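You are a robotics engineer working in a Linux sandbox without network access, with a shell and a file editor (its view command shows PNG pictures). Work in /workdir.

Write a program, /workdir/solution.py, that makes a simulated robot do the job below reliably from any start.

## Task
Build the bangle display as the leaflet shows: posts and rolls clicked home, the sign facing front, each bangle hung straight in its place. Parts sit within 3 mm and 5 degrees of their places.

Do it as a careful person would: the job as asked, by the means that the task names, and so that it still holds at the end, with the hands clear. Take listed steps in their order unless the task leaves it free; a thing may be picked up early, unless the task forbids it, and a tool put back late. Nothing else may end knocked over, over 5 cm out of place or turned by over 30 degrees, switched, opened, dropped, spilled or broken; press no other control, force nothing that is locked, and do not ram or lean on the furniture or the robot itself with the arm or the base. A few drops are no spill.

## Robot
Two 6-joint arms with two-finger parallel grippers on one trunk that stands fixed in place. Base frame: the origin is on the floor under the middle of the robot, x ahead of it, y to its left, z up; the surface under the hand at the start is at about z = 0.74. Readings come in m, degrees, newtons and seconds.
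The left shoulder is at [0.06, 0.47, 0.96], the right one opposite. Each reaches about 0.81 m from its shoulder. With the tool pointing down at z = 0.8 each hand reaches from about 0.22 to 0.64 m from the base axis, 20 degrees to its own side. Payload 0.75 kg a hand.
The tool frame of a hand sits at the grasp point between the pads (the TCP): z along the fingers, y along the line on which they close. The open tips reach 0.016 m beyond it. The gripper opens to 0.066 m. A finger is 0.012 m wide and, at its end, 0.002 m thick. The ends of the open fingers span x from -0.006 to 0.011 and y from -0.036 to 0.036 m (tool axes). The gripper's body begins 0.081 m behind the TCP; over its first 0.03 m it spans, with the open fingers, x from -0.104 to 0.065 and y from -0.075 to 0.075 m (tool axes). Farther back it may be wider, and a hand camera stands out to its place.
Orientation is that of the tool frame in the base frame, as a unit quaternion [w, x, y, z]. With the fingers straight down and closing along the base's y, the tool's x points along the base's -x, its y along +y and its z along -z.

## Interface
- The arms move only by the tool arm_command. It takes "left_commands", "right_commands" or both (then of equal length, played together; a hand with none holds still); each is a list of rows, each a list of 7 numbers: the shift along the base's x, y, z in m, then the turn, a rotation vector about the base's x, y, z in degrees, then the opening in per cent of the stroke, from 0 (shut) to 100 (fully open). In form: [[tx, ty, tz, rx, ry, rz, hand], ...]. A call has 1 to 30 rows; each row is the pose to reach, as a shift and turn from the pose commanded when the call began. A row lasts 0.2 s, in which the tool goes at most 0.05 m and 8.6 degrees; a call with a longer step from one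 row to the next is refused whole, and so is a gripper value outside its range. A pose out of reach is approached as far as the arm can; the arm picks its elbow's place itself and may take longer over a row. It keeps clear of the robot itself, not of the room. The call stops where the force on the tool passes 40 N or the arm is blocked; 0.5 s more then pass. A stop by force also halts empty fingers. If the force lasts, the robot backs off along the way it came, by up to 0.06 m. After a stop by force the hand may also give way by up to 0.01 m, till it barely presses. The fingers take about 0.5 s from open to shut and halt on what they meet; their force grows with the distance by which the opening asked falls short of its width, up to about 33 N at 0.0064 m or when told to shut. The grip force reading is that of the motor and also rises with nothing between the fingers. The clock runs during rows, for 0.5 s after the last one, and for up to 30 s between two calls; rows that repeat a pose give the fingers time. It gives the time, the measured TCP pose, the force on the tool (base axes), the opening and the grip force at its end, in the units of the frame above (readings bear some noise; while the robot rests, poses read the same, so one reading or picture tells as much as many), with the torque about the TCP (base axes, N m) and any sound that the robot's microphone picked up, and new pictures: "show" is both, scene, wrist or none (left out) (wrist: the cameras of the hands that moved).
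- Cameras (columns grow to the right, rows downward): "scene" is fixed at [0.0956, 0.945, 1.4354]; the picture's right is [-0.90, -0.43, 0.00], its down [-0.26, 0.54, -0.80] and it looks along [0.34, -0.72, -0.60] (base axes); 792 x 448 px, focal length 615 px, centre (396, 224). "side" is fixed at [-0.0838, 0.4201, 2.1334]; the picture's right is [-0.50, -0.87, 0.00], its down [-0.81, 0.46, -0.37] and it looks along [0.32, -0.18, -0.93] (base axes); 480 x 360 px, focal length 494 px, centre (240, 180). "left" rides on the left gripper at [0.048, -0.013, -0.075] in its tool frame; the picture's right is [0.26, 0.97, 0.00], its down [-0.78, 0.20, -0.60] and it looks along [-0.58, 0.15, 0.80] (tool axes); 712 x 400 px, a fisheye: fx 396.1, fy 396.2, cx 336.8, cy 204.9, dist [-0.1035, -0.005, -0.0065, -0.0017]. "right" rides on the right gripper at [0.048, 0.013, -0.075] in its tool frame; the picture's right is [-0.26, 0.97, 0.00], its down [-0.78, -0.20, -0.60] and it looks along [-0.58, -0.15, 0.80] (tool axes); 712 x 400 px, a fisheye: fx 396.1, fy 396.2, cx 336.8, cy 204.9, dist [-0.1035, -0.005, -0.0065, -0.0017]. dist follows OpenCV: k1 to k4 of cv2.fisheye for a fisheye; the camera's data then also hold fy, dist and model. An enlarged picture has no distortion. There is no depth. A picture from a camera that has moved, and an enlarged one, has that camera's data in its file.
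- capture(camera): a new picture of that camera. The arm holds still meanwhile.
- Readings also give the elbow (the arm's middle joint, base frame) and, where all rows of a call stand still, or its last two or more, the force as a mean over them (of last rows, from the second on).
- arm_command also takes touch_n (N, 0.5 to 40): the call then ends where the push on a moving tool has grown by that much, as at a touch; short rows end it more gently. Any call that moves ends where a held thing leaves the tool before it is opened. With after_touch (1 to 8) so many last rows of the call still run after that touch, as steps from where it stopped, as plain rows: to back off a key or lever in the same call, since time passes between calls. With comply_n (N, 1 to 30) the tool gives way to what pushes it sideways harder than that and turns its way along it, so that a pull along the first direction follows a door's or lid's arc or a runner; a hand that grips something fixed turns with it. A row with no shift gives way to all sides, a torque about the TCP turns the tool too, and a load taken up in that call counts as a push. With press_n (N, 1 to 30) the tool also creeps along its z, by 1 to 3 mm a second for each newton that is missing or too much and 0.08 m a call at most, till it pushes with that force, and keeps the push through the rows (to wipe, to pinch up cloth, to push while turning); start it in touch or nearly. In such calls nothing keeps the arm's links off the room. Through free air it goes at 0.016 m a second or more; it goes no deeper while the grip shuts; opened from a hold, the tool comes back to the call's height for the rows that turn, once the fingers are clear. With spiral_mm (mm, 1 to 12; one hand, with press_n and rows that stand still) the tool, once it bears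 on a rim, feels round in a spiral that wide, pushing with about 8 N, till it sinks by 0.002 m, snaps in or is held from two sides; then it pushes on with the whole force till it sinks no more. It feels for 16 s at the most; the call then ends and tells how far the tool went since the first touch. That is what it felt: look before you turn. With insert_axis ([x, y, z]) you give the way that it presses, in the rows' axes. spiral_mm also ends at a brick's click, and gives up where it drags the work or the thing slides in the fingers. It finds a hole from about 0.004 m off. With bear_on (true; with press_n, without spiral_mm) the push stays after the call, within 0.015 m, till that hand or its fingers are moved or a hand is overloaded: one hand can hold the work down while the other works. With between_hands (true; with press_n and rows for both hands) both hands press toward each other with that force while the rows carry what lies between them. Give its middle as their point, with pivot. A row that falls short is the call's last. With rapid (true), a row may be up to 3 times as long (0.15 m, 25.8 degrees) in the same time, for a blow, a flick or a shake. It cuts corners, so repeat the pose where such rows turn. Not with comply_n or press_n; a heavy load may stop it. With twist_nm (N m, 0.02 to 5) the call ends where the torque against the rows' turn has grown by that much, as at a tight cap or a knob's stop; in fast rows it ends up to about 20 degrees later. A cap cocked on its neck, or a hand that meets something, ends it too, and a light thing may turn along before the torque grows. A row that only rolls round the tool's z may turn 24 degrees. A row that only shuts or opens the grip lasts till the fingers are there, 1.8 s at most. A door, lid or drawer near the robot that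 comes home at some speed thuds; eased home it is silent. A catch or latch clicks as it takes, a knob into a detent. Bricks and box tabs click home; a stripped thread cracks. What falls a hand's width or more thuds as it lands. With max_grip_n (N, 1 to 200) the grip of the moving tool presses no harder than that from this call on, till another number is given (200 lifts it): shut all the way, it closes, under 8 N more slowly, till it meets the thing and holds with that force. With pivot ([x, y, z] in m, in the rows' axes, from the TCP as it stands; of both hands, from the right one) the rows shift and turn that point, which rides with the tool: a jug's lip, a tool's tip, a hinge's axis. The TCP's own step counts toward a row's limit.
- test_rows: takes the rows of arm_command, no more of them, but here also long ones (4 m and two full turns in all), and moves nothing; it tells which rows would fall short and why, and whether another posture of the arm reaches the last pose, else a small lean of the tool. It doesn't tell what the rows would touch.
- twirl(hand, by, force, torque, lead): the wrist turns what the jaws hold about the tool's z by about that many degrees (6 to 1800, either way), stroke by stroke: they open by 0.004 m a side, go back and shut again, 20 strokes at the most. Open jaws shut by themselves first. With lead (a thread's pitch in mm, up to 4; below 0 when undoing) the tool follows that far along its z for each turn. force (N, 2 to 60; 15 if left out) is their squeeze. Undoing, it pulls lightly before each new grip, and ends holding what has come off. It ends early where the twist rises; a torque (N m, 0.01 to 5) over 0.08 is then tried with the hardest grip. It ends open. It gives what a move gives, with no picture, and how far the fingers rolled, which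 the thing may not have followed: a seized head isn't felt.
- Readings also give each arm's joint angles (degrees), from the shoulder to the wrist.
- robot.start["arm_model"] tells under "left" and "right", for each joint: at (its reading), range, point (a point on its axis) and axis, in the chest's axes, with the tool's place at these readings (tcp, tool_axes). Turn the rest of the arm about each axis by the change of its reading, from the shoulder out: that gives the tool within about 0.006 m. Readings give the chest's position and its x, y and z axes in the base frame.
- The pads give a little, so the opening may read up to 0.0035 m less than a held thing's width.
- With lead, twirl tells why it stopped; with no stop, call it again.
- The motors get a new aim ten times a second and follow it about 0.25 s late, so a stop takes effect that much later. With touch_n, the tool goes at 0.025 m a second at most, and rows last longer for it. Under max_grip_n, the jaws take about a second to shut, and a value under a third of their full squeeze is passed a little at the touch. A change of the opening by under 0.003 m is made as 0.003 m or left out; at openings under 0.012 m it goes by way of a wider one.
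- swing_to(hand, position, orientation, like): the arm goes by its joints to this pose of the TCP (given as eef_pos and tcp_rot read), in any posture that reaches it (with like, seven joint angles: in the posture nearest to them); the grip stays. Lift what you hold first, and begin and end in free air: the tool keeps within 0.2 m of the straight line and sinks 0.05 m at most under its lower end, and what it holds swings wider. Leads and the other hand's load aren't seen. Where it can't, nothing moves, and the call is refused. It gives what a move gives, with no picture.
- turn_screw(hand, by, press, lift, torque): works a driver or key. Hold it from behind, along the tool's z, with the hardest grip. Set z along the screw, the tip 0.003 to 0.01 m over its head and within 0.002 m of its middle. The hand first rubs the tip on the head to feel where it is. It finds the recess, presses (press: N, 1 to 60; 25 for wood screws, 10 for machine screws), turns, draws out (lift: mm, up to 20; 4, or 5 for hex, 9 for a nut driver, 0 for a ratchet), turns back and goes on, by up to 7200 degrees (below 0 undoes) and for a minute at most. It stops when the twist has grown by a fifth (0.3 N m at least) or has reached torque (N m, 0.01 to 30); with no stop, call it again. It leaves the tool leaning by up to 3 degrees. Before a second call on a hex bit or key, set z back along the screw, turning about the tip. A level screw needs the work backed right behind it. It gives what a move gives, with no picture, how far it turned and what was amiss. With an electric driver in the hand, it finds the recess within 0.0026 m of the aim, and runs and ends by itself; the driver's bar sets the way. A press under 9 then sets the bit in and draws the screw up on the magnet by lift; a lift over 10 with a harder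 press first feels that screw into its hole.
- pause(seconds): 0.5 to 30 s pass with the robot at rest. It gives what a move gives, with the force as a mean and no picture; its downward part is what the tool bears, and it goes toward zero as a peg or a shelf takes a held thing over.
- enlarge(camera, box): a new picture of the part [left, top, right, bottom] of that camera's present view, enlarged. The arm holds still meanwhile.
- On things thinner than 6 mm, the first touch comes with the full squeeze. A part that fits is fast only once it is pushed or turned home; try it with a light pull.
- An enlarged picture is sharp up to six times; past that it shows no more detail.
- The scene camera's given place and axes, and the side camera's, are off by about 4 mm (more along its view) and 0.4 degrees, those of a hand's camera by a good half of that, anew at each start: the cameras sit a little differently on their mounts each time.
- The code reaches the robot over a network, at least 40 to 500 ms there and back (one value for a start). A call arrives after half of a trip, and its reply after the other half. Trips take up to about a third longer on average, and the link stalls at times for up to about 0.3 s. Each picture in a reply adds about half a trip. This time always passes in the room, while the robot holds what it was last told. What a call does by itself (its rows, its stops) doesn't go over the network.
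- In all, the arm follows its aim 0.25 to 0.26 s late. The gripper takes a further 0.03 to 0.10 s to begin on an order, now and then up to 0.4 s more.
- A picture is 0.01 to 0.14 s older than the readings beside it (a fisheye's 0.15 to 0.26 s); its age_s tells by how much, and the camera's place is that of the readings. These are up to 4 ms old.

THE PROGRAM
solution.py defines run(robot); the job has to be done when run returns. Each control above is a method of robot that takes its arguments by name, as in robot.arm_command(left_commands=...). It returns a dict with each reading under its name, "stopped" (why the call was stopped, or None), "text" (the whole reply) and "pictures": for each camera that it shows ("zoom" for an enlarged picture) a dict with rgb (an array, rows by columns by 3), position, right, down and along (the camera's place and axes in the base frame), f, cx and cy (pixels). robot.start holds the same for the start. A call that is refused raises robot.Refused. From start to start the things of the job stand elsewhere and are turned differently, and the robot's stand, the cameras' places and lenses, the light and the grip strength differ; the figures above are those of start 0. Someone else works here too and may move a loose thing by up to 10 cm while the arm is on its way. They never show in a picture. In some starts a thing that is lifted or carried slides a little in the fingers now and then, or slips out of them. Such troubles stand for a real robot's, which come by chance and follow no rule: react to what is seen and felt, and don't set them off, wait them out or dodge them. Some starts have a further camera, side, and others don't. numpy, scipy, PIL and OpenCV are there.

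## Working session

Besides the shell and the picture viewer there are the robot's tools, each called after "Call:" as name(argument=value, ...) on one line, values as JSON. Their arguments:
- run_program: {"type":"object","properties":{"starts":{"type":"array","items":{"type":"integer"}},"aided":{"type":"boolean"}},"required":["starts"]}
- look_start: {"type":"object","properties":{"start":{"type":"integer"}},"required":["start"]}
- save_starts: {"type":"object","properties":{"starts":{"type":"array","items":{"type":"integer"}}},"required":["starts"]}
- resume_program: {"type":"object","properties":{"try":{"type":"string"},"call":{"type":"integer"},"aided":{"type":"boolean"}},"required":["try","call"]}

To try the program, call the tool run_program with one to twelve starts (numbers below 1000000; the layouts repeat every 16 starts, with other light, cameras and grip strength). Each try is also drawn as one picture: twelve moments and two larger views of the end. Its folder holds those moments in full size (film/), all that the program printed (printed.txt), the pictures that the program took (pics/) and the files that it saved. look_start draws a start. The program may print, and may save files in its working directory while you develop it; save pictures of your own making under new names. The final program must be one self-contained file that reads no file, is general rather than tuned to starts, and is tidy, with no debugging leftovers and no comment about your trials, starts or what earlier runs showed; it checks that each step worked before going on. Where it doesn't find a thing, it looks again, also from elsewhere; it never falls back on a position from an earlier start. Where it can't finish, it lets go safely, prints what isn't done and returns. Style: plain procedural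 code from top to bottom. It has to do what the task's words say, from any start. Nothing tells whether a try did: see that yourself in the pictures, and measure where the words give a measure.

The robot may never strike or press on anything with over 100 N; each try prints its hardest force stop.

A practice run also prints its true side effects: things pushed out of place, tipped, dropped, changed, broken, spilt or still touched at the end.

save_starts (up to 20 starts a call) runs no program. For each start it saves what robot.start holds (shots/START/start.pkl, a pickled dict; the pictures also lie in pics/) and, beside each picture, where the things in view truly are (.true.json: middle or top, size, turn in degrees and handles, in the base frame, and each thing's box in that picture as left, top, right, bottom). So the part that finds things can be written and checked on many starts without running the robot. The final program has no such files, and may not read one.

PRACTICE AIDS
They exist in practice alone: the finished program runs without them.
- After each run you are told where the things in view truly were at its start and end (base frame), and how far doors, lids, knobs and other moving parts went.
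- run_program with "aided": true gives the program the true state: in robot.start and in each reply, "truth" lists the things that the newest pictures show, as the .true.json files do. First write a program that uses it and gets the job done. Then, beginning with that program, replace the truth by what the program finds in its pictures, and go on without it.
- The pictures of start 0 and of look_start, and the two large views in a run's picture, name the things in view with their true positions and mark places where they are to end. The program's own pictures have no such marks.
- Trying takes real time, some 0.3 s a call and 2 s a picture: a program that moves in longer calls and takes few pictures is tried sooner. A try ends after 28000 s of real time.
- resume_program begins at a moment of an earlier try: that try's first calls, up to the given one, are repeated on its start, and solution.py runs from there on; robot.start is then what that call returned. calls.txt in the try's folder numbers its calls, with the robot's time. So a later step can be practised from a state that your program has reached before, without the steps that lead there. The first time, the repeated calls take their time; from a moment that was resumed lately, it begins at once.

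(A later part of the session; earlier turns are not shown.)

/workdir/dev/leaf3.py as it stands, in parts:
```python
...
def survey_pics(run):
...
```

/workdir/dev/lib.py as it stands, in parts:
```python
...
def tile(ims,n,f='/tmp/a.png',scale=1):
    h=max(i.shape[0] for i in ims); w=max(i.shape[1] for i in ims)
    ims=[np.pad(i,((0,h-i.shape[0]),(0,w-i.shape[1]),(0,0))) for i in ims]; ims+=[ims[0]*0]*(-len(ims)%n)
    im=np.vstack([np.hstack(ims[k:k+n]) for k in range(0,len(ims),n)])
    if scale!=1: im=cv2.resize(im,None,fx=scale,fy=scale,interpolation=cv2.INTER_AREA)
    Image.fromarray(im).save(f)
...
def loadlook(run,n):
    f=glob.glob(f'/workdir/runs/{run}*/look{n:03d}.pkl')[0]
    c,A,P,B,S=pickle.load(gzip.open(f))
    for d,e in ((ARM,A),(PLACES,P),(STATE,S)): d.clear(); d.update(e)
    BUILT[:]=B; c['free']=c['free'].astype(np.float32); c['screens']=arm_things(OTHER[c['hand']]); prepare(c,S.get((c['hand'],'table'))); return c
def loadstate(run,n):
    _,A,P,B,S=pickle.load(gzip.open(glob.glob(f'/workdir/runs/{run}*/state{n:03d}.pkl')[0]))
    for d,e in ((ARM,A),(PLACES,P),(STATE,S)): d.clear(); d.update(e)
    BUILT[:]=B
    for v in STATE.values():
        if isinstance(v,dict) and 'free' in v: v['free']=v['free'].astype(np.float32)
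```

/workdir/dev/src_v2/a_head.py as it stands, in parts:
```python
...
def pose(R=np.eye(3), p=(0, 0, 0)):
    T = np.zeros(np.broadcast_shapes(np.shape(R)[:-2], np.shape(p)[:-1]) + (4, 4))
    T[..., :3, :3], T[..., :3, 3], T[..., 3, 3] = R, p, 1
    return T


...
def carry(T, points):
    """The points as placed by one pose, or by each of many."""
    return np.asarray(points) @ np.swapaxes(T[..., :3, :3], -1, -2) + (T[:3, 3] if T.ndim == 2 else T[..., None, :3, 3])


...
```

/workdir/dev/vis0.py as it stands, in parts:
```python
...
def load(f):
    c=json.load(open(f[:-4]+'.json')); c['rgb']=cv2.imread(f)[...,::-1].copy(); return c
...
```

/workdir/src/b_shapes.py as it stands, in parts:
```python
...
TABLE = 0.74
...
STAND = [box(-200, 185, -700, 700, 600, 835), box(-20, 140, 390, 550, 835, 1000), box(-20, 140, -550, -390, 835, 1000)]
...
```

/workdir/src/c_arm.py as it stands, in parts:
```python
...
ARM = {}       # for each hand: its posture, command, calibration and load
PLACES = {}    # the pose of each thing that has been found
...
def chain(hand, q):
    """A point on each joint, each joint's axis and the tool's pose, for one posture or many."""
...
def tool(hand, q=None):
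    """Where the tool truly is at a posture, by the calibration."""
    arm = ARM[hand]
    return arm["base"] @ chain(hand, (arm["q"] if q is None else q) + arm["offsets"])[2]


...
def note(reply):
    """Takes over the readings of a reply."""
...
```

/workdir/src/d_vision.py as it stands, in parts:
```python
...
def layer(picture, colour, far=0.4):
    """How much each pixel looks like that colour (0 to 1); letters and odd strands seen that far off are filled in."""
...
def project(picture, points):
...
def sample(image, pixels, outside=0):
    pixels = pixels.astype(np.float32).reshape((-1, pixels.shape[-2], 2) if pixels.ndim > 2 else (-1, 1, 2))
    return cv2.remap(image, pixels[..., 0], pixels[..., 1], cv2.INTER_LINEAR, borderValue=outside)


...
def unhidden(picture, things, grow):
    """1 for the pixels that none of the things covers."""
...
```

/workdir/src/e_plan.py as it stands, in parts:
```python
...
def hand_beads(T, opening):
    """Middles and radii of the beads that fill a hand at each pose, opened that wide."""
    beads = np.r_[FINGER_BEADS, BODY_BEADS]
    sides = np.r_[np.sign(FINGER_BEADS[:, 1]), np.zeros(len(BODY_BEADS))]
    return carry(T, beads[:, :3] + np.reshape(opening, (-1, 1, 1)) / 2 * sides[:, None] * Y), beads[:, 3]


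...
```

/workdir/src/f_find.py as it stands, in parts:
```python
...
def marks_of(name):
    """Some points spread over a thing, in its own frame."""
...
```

```bash
cd /workdir && cat dev/leaf3.py dev/lib.py dev/rp.py; ls runs | tail -40; dev/lg 019_start148 225 300 "refine|anchor"
```

```text
exec(open('dev/lib.py').read())
def survey_pics(run):
    d=glob.glob(f'runs/{run}')[0]
    ns=[int(f[-7:-4]) for f in sorted(glob.glob(d+'/look*.pkl'))[:8]]
    pics=[loadlook(run,n) for n in ns]
    loadstate(run,int(sorted(glob.glob(d+'/state*.pkl'))[1][-7:-4]))
    for c in pics: c['T']=camera(c['hand'],c['q'])
    was=PLACES['leaflet']
    for n in list(PLACES):
        if n!='plinth': del PLACES[n]
    return pics,was
if __name__=='__main__':
  ims=[]
  for run in sys.argv[1:]:
    pics,was=survey_pics(run)
    for k in range(4):
        print(run,[(round(m,2),(T[:2,3]*1e3).round(),round(np.degrees(np.arctan2(T[1,0],T[0,0])))) for m,T in search('leaflet',pics)])
    for c in pics[:4]+pics[4:8:2]:
        im=c['rgb'].copy(); S=SHAPES['leaflet'][0]
        P=carry(was,np.linspace(S['a'],S['b'],60).reshape(-1,3)); P=P[carry(inverse(c['T']),P)[:,2]>0]
        for u in project(c,P): cv2.circle(im,tuple(u.astype(int).clip(-999,999).tolist()),2,(255,0,0),-1)
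        ims.append(im)
  tile(ims,3,scale=.62)
import sys,glob,json,pickle
for f in sorted(glob.glob('/workdir/src/*.py')): exec(compile(open(f).read(),f,'exec'))
from PIL import Image
np.set_printoptions(suppress=True,linewidth=200,precision=2)
def campose(c): return pose(Rotation.from_matrix(np.array([c['right'],c['down'],c['along']]).T).as_matrix(),c['position'])
def rd(r,h):
    w,x,y,z=r[h+'_tcp_rot']; return pose(Rotation.from_quat([x,y,z,w]).as_matrix(),r[h+'_eef_pos'])
def loadpic(f):
    c=json.load(open(f[:-4]+'.json')); c['rgb']=cv2.imread(f)[...,::-1].copy(); c['T']=campose(c); prepare(c); c['free']=np.ones(c['rgb'].shape[:2],np.float32); c['screens']=[]; return c
def truth(s):
    th={}
    for c in ['scene','side','left','right']:
        for t in json.load(open(f'/workdir/shots/{s}/pics/000_{c}.true.json'))['things']: th[t['name']]=t
    return th
def draw(im,c,group,col=(255,0,0),k=1,others=[]):
    f=edge_profiles(c,group,others,2)
    if f:
      for u in (f[1]+.5)*k-.5:
        x,y=int(round(u[0])),int(round(u[1]))
        if 0<=x<im.shape[1]-1 and 0<=y<im.shape[0]-1: im[y:y+1+(k>1),x:x+1+(k>1)]=col
def finger_free(c,Ttool,w,grow=7):
    m=np.zeros(c['rgb'].shape[:2],np.uint8)
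    for s in fingers(w):
        P=(s['a'][:,None]+np.linspace(0,1,6)[:,None]*(s['b']-s['a'])[:,None]).reshape(-1,3)
        cv2.fillConvexPoly(m,cv2.convexHull(project(c,carry(Ttool,P)).clip(-2000,2000).astype(np.int32)),1)
    if 'dist' in c:
        yy,xx=np.mgrid[:m.shape[0],:m.shape[1]]; m[np.hypot(xx-c['cx'],yy-c['cy'])>365]=1
    return 1-cv2.dilate(m,np.ones((2*grow+1,)*2)).astype(np.float32)
def tile(ims,n,f='/tmp/a.png',scale=1):
    h=max(i.shape[0] for i in ims); w=max(i.shape[1] for i in ims)
    ims=[np.pad(i,((0,h-i.shape[0]),(0,w-i.shape[1]),(0,0))) for i in ims]; ims+=[ims[0]*0]*(-len(ims)%n)
    im=np.vstack([np.hstack(ims[k:k+n]) for k in range(0,len(ims),n)])
    if scale!=1: im=cv2.resize(im,None,fx=scale,fy=scale,interpolation=cv2.INTER_AREA)
    Image.fromarray(im).save(f)
def true_pose(t):
    n=t['name']; c=np.array(t['centre']); Rz=lambda a:turn(Z*a*DEG); y=t['yaw']
    if 'bangle' in n: return [pose(turn(X*np.pi/2),c)]
    if 'plinth' in n: return [pose(Rz(y+90),c-Z*.012)]
    if 'sign' in n: return [pose(Rz(y+90),c-Z*.02)]
    if 'post' in n:
        R=Rz(y+90)@turn(Y*np.pi/2); return [pose(Q,c-Q[:,2]*t['size'][2]/2) for Q in (R,Rz(180)@R)]
    R=Rz(y+90); Rs=[R] if t['tilt']<40 else [R@turn(Y*s*t['tilt']*DEG) for s in(1,-1)]
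    return [pose(Q,c-Q[:,2]*.019) for Q in Rs]
import gzip
def loadlook(run,n):
    f=glob.glob(f'/workdir/runs/{run}*/look{n:03d}.pkl')[0]
    c,A,P,B,S=pickle.load(gzip.open(f))
    for d,e in ((ARM,A),(PLACES,P),(STATE,S)): d.clear(); d.update(e)
    BUILT[:]=B; c['free']=c['free'].astype(np.float32); c['screens']=arm_things(OTHER[c['hand']]); prepare(c,S.get((c['hand'],'table'))); return c
def loadstate(run,n):
    _,A,P,B,S=pickle.load(gzip.open(glob.glob(f'/workdir/runs/{run}*/state{n:03d}.pkl')[0]))
    for d,e in ((ARM,A),(PLACES,P),(STATE,S)): d.clear(); d.update(e)
    BUILT[:]=B
    for v in STATE.values():
        if isinstance(v,dict) and 'free' in v: v['free']=v['free'].astype(np.float32)
import sys,glob,pickle,numpy as np
np.set_printoptions(suppress=True,linewidth=220,precision=3)
run=glob.glob(f'/workdir/runs/{sys.argv[1]}')[0]; a,b=int(sys.argv[2]),int(sys.argv[3]); h=sys.argv[4]; names=sys.argv[5].split(',') if len(sys.argv)>5 else []
for n,name,kw,r,A in pickle.load(open(run+'/replies.pkl','rb')):
    if a<=n<=b:
        k=[x for x in kw if x.endswith('commands')]
        print(n,name[:7],(k[0][0]+str(len(kw[k[0]]))) if k else '',f"t{r['time_s']:.0f}",np.array(r[h+'_eef_pos']),'F',np.array(r[h+'_contact_force']).round(),f"w{r[h+'_width']*1e3:.1f} g{r[h+'_grip_force']:.0f}",*[(t['centre'],t['yaw'],t['tilt']) for t in r.get('truth') or [] if any(x in t['name'] for x in names)])
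013_start99
014_start98
015_start98
016_start98
017_start114
017_start117
017_start118
017_start119
017_start121
017_start122
017_start123
017_start124
017_start125
017_start126
017_start127
017_start128
018_start129
018_start131
018_start133
018_start135
018_start137
018_start138
018_start139
018_start140
018_start141
018_start142
018_start143
018_start144
019_start146
019_start148
019_start150
019_start151
019_start152
019_start155
019_start156
019_start157
019_start159
019_start162
019_start167
019_start171
225 bear 4 2 part-seat [0.58 -0.38 0.87]mm [0.4 -0.8 -0.58]deg F[1.7 -0.8 8.] w24.6
226 bear 6 2 part-seat [0.36 0.08 0.78]mm [0.72 -1.05 -0.76]deg F[-1.3 0.8 11.1] w24.6
227 bear 8 2 part-seat [0.37 0.35 0.69]mm [1.06 -1.32 -1.09]deg F[0.8 -1.9 13.3] w24.6
228 bear 10 2 part-seat [0.43 0.82 0.52]mm [1.55 -1.76 -1.39]deg F[0.5 -2.2 13.3] w24.6
229 bear 12 2 part-seat [0.67 1. 0.36]mm [1.96 -2.3 -1.82]deg F[-0.8 -2.8 15.5] w24.6
230 >> arm_command ['heard: snap']
230 bear 14 2 part-seat [1.02 1.6 -0.42]mm [2.58 -2.8 -2.27]deg F[3.9 -7.2 17.9] w24.6
231 bear 0.0 3 part-seat [0.72 -0.11 -0.13]mm [0.37 -1.31 -1.31]deg F[1.3 0.3 0.8] w24.6
231 let_go left t=690
232 grip left 41 -> 40.6 0.0
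238 observed black roll [0.23 0.02 0.11]mm [0.06 -0.35 -1.64]deg truth ([0.485, 0.051, 0.859], -92.0, 0)
238 build_in cream roll t=711
238 locate cream roll t=711
245 >> arm_command stopped in row 22 (right hand): the force on the tool passed its limit at 40 N (the readings are from after th []
245 SETBACK the right arm was stopped: stopped in row 22 (right hand): the force on the tool passed its limit at 40 N (the readings are from after the stop); the commande
245 free_hands t=733
247 swing left
250 swing right
250 survey t=749
267 found cream roll [587. -714. 759.] [23. -533. 0.]
267 build_in cream roll t=788
267 locate cream roll t=788
270 >> arm_command stopped in row 17 (right hand): the arm was blocked (hand on something outside); the commanded pose is now the []
270 SETBACK the right arm was stopped: stopped in row 17 (right hand): the arm was blocked (hand on something outside); the commanded pose is now the measured one
270 free_hands t=800
272 swing right
272 survey t=808
274 swing left
290 found cream roll [587. -714. 759.] [23. -533. 0.]
290 build_in cream roll t=846
290 locate cream roll t=846
294 >> arm_command stopped in row 28 (right hand): the arm was blocked (hand on something outside); the commanded pose is now the []
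294 SETBACK the right arm was stopped: stopped in row 28 (right hand): the arm was blocked (hand on something outside); the commanded pose is now the measured one
294 free_hands t=862
297 swing right
297 survey t=872
299 swing left
```

```bash
cd /workdir && python3 dev/rp.py 019_start148 238 294 right | cut -c1-220 | head -60; ls runs/019_start148*/film
```

```text
239 arm_com r23 t717 [ 0.516 -0.691  0.822] F [ 5. -1. -3.] w66.0 g0
240 arm_com r2 t718 [ 0.504 -0.701  0.82 ] F [ 5. -2. -3.] w66.0 g0
242 arm_com r29 t725 [ 0.612 -0.643  0.818] F [-5.  0.  3.] w66.0 g0
243 arm_com r3 t727 [ 0.621 -0.635  0.819] F [-5.  0.  2.] w66.0 g0
245 arm_com r29 t733 [ 0.617 -0.713  0.891] F [ 4. -1. -0.] w65.8 g0
246 arm_com l28 t739 [ 0.618 -0.713  0.892] F [ 4.  0. -0.] w65.8 g0
247 swing_t  t740 [ 0.618 -0.713  0.892] F [ 3. -2.  0.] w65.8 g0
248 arm_com r30 t747 [ 0.377 -0.414  1.11 ] F [3. 0. 2.] w66.0 g0
249 arm_com r3 t748 [ 0.364 -0.408  1.112] F [4. 1. 2.] w66.0 g0
250 swing_t  t749 [ 0.363 -0.407  1.093] F [ 4. -0.  1.] w66.0 g0
251 arm_com l24 t755 [ 0.362 -0.407  1.092] F [ 3. -0.  1.] w66.0 g0
253 arm_com l17 t760 [ 0.362 -0.407  1.092] F [2. 0. 3.] w66.0 g0
255 arm_com l15 t764 [ 0.362 -0.407  1.092] F [2. 0. 1.] w66.0 g0
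257 arm_com l9 t767 [ 0.362 -0.407  1.092] F [ 2. -0.  1.] w66.0 g0
259 arm_com l23 t772 [ 0.361 -0.407  1.092] F [2. 0. 1.] w66.0 g0
260 arm_com r16 t776 [ 0.257 -0.319  1.065] F [-3. -2. -3.] w66.0 g0
262 arm_com r16 t781 [ 0.325 -0.234  1.069] F [-4. -2. -3.] w66.0 g0
264 arm_com r14 t785 [ 0.323 -0.16   1.068] F [-2. -3. -1.] w66.0 g0
266 arm_com r8 t788 [ 0.351 -0.076  1.07 ] F [-4. -5. -2.] w66.0 g0
268 arm_com r29 t796 [ 0.53  -0.651  0.821] F [1. 0. 1.] w66.0 g0
270 arm_com r28 t800 [ 0.554 -0.644  0.853] F [-4.  2. -1.] w66.0 g0
271 arm_com r30 t807 [ 0.364 -0.411  1.105] F [4. 0. 2.] w66.0 g0
272 swing_t  t808 [ 0.361 -0.407  1.097] F [ 0. -1.  3.] w66.0 g0
273 arm_com l21 t813 [ 0.361 -0.407  1.096] F [ 1. -2.  2.] w66.0 g0
274 swing_t  t814 [ 0.361 -0.407  1.096] F [-0. -1.  1.] w66.0 g0
276 arm_com l10 t817 [ 0.36  -0.407  1.095] F [-0. -0.  0.] w66.0 g0
278 arm_com l11 t821 [ 0.36  -0.407  1.095] F [-1.  0.  1.] w66.0 g0
280 arm_com l14 t825 [ 0.361 -0.407  1.095] F [-0. -1. -0.] w66.0 g0
282 arm_com l21 t830 [ 0.36  -0.407  1.095] F [ 0. -1.  1.] w66.0 g0
283 arm_com r18 t834 [ 0.32  -0.387  1.066] F [-2. -2. -3.] w66.0 g0
285 arm_com r22 t840 [ 0.323 -0.18   1.069] F [-4. -4. -3.] w66.0 g0
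287 arm_com r10 t843 [ 0.316 -0.091  1.07 ] F [-4. -5. -3.] w66.0 g0
289 arm_com r10 t846 [ 0.248 -0.158  1.07 ] F [4. 5. 2.] w66.0 g0
291 arm_com r30 t855 [ 0.554 -0.639  0.826] F [-6.  1.  2.] w66.0 g0
292 arm_com r1 t856 [ 0.554 -0.639  0.826] F [-6.  1.  2.] w66.0 g0
294 arm_com r29 t862 [ 0.567 -0.689  0.854] F [ 0.  0. -1.] w66.0 g0
00_0s.png
01_60s.png
02_104s.png
03_179s.png
04_301s.png
05_421s.png
06_668s.png
07_877s.png
08_1090s.png
09_1353s.png
10_1591s.png
11_1946s.png
```

```bash
cd /workdir && dev/lg 019_start148 0 20 "refine|anchor"; dev/lg 019_start148 297 330 "anchor"; cat > /tmp/v.py <<'E'
exec(open('dev/lib.py').read())
run='019_start148'
ims=[]
for n in (241,244,261,263,269,293):
    try: c=loadlook(run,n)
    except Exception as e: print(n,e); continue
    im=c['rgb'].copy()
    if 'cream roll' in PLACES:
        for u in project(c,carry(PLACES['cream roll'],marks_of('cream roll'))): cv2.circle(im,tuple(u.astype(int).clip(-999,999).tolist()),3,(255,0,0),-1)
    ims.append(cv2.resize(im,(712,int(712*im.shape[0]/im.shape[1]))))
tile(ims,3,scale=.6)
E
python3 /tmp/v.py
```

```text
 0 free_hands t=0
 2 swing left
 4 swing right
 4 survey t=12
297 swing right
297 survey t=872
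299 swing left
315 found cream roll [559. -187. 759.] [-5. -6. 0.]
315 build_in cream roll t=916
315 locate cream roll t=916
317 located cream roll [560. -187. 759.] err [-4. -6. 0.] z [-0. 0.01 1.] o317_026
317 pick cream roll t=922
317 choice right z [0.33 0.68 -0.65] y [0.86 0.06 0.5] at [2. 36. 29.] [11. 39. 101. 85. 36. 19.]
319 refine cream roll 1 0.98 [0.14 -0.28 0.49]mm [0.44 0.04 0.45]deg o319_027
322 ease 2 [0.59 0.45 0.46]mm [0.28 0.24 -0.23]deg trim [0. 0. 0. 0. 0. 0.]
323 grip right 0 -> 24.6 33.4
324 put cream roll t=941
328 ease 2 [0.45 -0.79 -1.12]mm [-0.36 -0.03 -0.03]deg trim [-0.06 -0.05 -0.33 -0.36 0.39 0.24]
```

View /tmp/a.png

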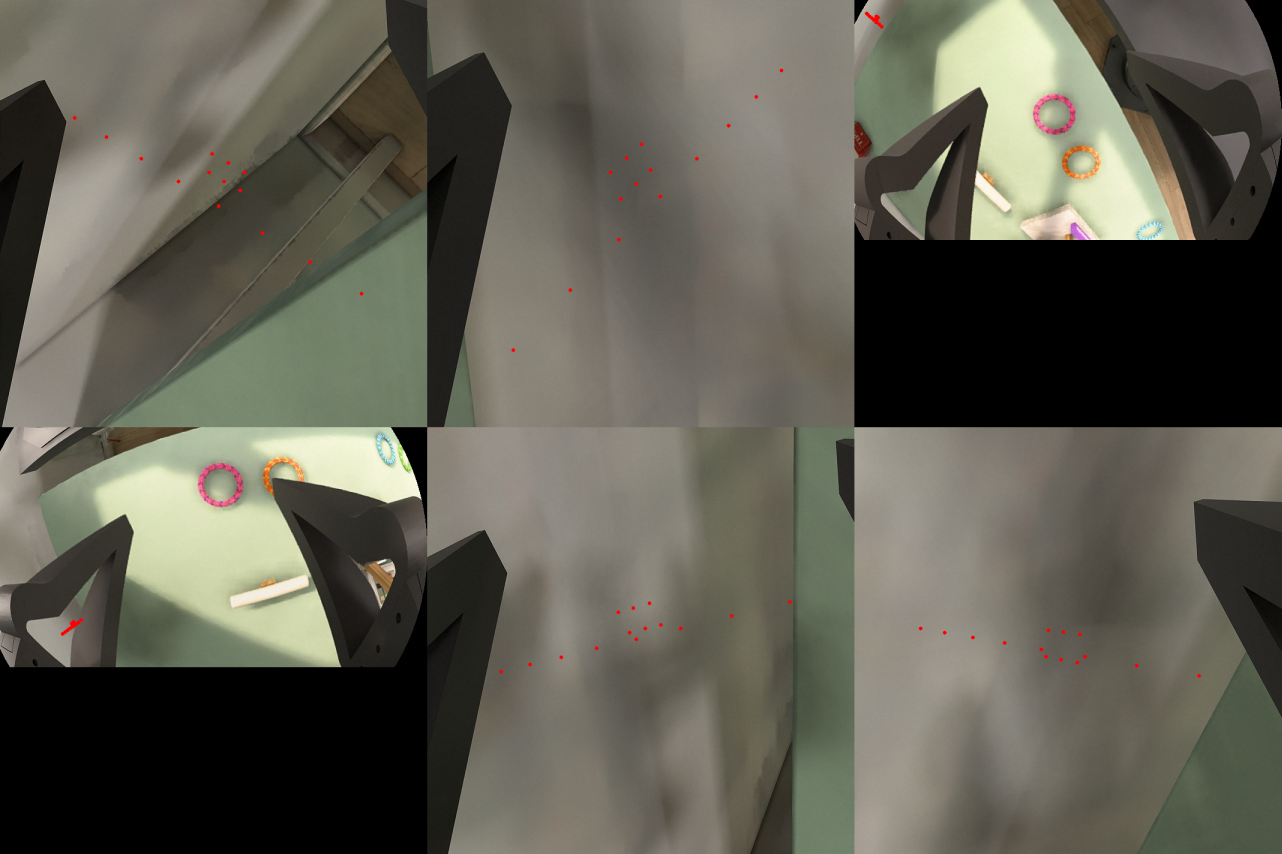

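```bash
cd /workdir && cat > dev/tab.py <<'E'
exec(open('dev/leaf3.py').read().split("if __name__")[0])
def ortho(pics):
    xs=np.arange(0.0,1.3,0.005); ys=np.arange(-1.0,1.1,0.005)
    P=np.stack(list(np.meshgrid(xs,ys,indexing='ij'))+[np.full((len(xs),len(ys)),TABLE)],-1)
    col=np.zeros(P.shape,np.float32); W=np.zeros(P.shape[:2],np.float32); tb=W.copy(); seen=W.copy()
    for c in pics:
        px=project(c,P); free=c['free']*unhidden(c,c['screens']+[(STAND,pose())],0.006)
        f=sample(free,px); d=np.linalg.norm(P-c['T'][:3,3],axis=2); w=f/d**6
        col+=sample(c['rgb'].astype(np.float32),px)*w[...,None]; W+=w
        tb+=(f>.5)&(sample(layer(c,'table'),px)>.5); seen+=f>.5
    im=(col/(W[...,None]+1e-9)).astype(np.uint8)
    m=np.dstack([(seen>0)*(255-255*tb/np.maximum(seen,1)),255*tb/np.maximum(seen,1),0*tb]).astype(np.uint8)
    for a in (im,m):
        a[::20,::4]=255; a[::4,::20]=255
    return np.hstack([im[::-1,::-1],m[::-1,::-1]])
if __name__=='__main__':
    ims=[]
    for run in sys.argv[1:]:
        pics,_=survey_pics(run); im=np.ascontiguousarray(ortho(pics)); cv2.putText(im,run[-3:]+f' L{int(run[-3:])%16} '+str(PLACES['plinth'][:2,3]),(5,20),0,.6,(255,255,0),2); ims.append(im)
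    tile(ims,2,scale=.95)
E
python3 dev/tab.py 018_start144 018_start129 019_start146 018_start131 019_start148 018_start133 019_start150 019_start151
```

```text
(no output)
```

View /tmp/a.png

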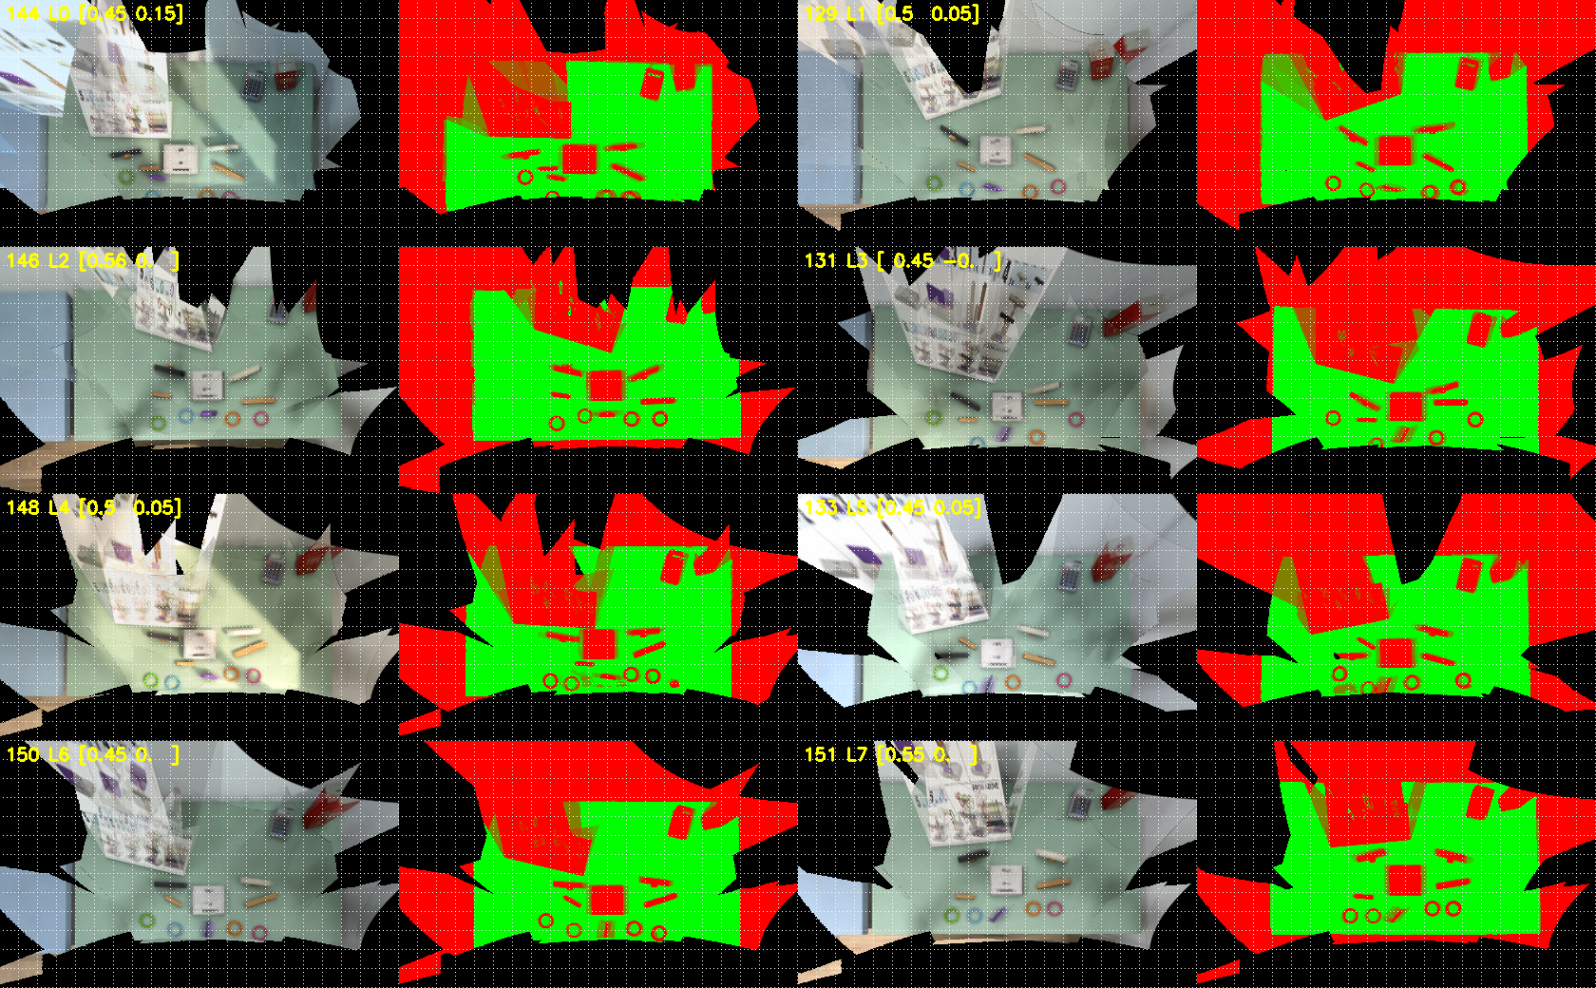

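```bash
cd /workdir && python3 - <<'E'
exec(open('dev/lib.py').read())
ims=[cv2.imread(f)[...,::-1] for f in ['shots/4/pics/000_scene.png','shots/4/pics/000_side.png','shots/0/pics/000_scene.png','shots/0/pics/000_side.png']]
tile(ims,2)
E
```

```text
(no output)
```

View /tmp/a.png

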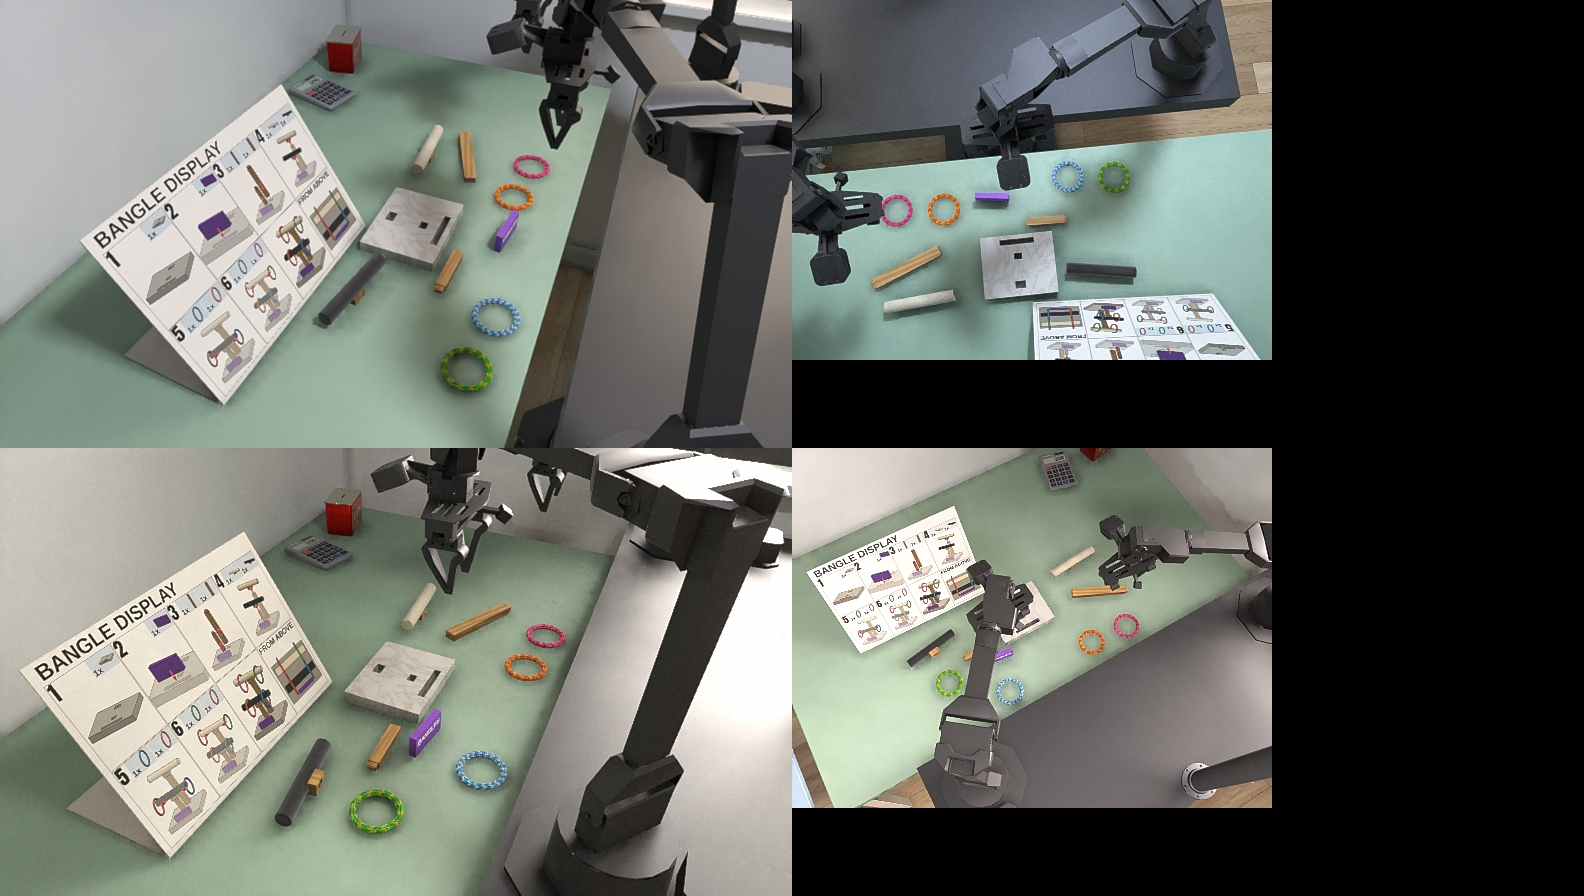

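```bash
cd /workdir && cat > /tmp/w.py <<'E'
exec(open('dev/lib.py').read())
loadstate('019_start148',238)
for n,name,kw,r,A in pickle.load(open('runs/019_start148/replies.pkl','rb')):
    if n in (239,240,245,270,294):
        note(dict(r,text=''))
        c,rad=hand_beads(tool('right')[None],0.066); k=(c[0,:,1]-rad).argmin(); print(n,c[0,k],rad[k],(c[0,:,1]-rad).min(), chain('right',ARM['right']['q'])[0][2:4])
# closest approach to the right wall in all runs
for d in sorted(glob.glob('runs/01[789]_*')):
    lo=[]
    R=pickle.load(open(d+'/replies.pkl','rb'))
    loadstate(d[5:],int(sorted(glob.glob(d+'/state*.pkl'))[1][-7:-4])); py=PLACES['plinth'][1,3]
    for n,name,kw,r,A in R:
        note(dict(r,text='')); c,rad=hand_beads(tool('right')[None],0.066); lo.append(((c[0,:,1]-rad).min(),n))
    print(d,round(py,2),'min y rel plinth',round(min(lo)[0]-py,3),min(lo)[1], 'first survey',round(min(lo[:14])[0]-py,3))
E
python3 /tmp/w.py
```

```text
239 [ 0.53 -0.73  0.83] 0.0010665338645418326 -0.7282689380048961 [[ 0.25 -0.53  1.19]
 [ 0.46 -0.59  0.99]]
240 [ 0.52 -0.74  0.83] 0.0010665338645418326 -0.739627620966957 [[ 0.25 -0.53  1.19]
 [ 0.45 -0.6   0.98]]
245 [ 0.6  -0.75  0.89] 0.0010665338645418326 -0.7555169133240347 [[ 0.28 -0.54  1.16]
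 [ 0.55 -0.63  1.06]]
270 [ 0.59 -0.72  0.97] 0.03200000000000001 -0.7558531978840823 [[ 0.27 -0.56  1.16]
 [ 0.53 -0.66  1.05]]
294 [ 0.52 -0.75  0.92] 0.025 -0.7771553621080316 [[ 0.25 -0.58  1.17]
 [ 0.48 -0.72  1.03]]
runs/017_start114 0.01 min y rel plinth -0.532 215 first survey -0.5
runs/017_start117 0.05 min y rel plinth -0.551 76 first survey -0.55
runs/017_start118 0.0 min y rel plinth -0.501 153 first survey -0.499
runs/017_start119 -0.0 min y rel plinth -0.551 242 first survey -0.495
runs/017_start121 0.05 min y rel plinth -0.552 178 first survey -0.548
runs/017_start122 0.05 min y rel plinth -0.554 345 first survey -0.552
runs/017_start123 0.05 min y rel plinth -0.551 454 first survey -0.549
runs/017_start124 0.05 min y rel plinth -0.554 232 first survey -0.552
runs/017_start125 0.05 min y rel plinth -0.552 343 first survey -0.549
runs/017_start126 -0.0 min y rel plinth -0.506 377 first survey -0.498
runs/017_start127 0.05 min y rel plinth -0.688 671 first survey -0.547
runs/017_start128 0.15 min y rel plinth -0.653 309 first survey -0.65
runs/018_start129 0.05 min y rel plinth -0.554 38 first survey -0.551
runs/018_start131 -0.0 min y rel plinth -0.499 253 first survey -0.497
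runs/018_start133 0.05 min y rel plinth -0.549 250 first survey -0.547
runs/018_start135 0.0 min y rel plinth -0.501 270 first survey -0.499
runs/018_start137 0.05 min y rel plinth -0.55 300 first survey -0.548
runs/018_start138 0.06 min y rel plinth -0.553 300 first survey -0.551
runs/018_start139 0.05 min y rel plinth -0.55 36 first survey -0.549
runs/018_start140 0.05 min y rel plinth -0.552 304 first survey -0.55
runs/018_start141 0.05 min y rel plinth -0.553 360 first survey -0.549
runs/018_start142 0.0 min y rel plinth -0.502 73 first survey -0.498
runs/018_start143 0.05 min y rel plinth -0.608 293 first survey -0.547
runs/018_start144 0.15 min y rel plinth -0.652 412 first survey -0.65
runs/019_start146 0.0 min y rel plinth -0.501 228 first survey -0.5
runs/019_start148 0.05 min y rel plinth -0.821 294 first survey -0.547
runs/019_start150 0.0 min y rel plinth -0.501 271 first survey -0.498
runs/019_start151 0.0 min y rel plinth -0.501 426 first survey -0.498
runs/019_start152 -0.0 min y rel plinth -0.497 35 first survey -0.495
runs/019_start155 0.05 min y rel plinth -0.549 72 first survey -0.549
runs/019_start156 0.05 min y rel plinth -0.563 345 first survey -0.552
runs/019_start157 0.05 min y rel plinth -0.553 76 first survey -0.55
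runs/019_start159 0.05 min y rel plinth -0.55 85 first survey -0.548
runs/019_start162 0.0 min y rel plinth -0.54 123 first survey -0.499
runs/019_start167 0.0 min y rel plinth -0.5 52 first survey -0.499
runs/019_start171 0.05 min y rel plinth -0.549 552 first survey -0.548
```

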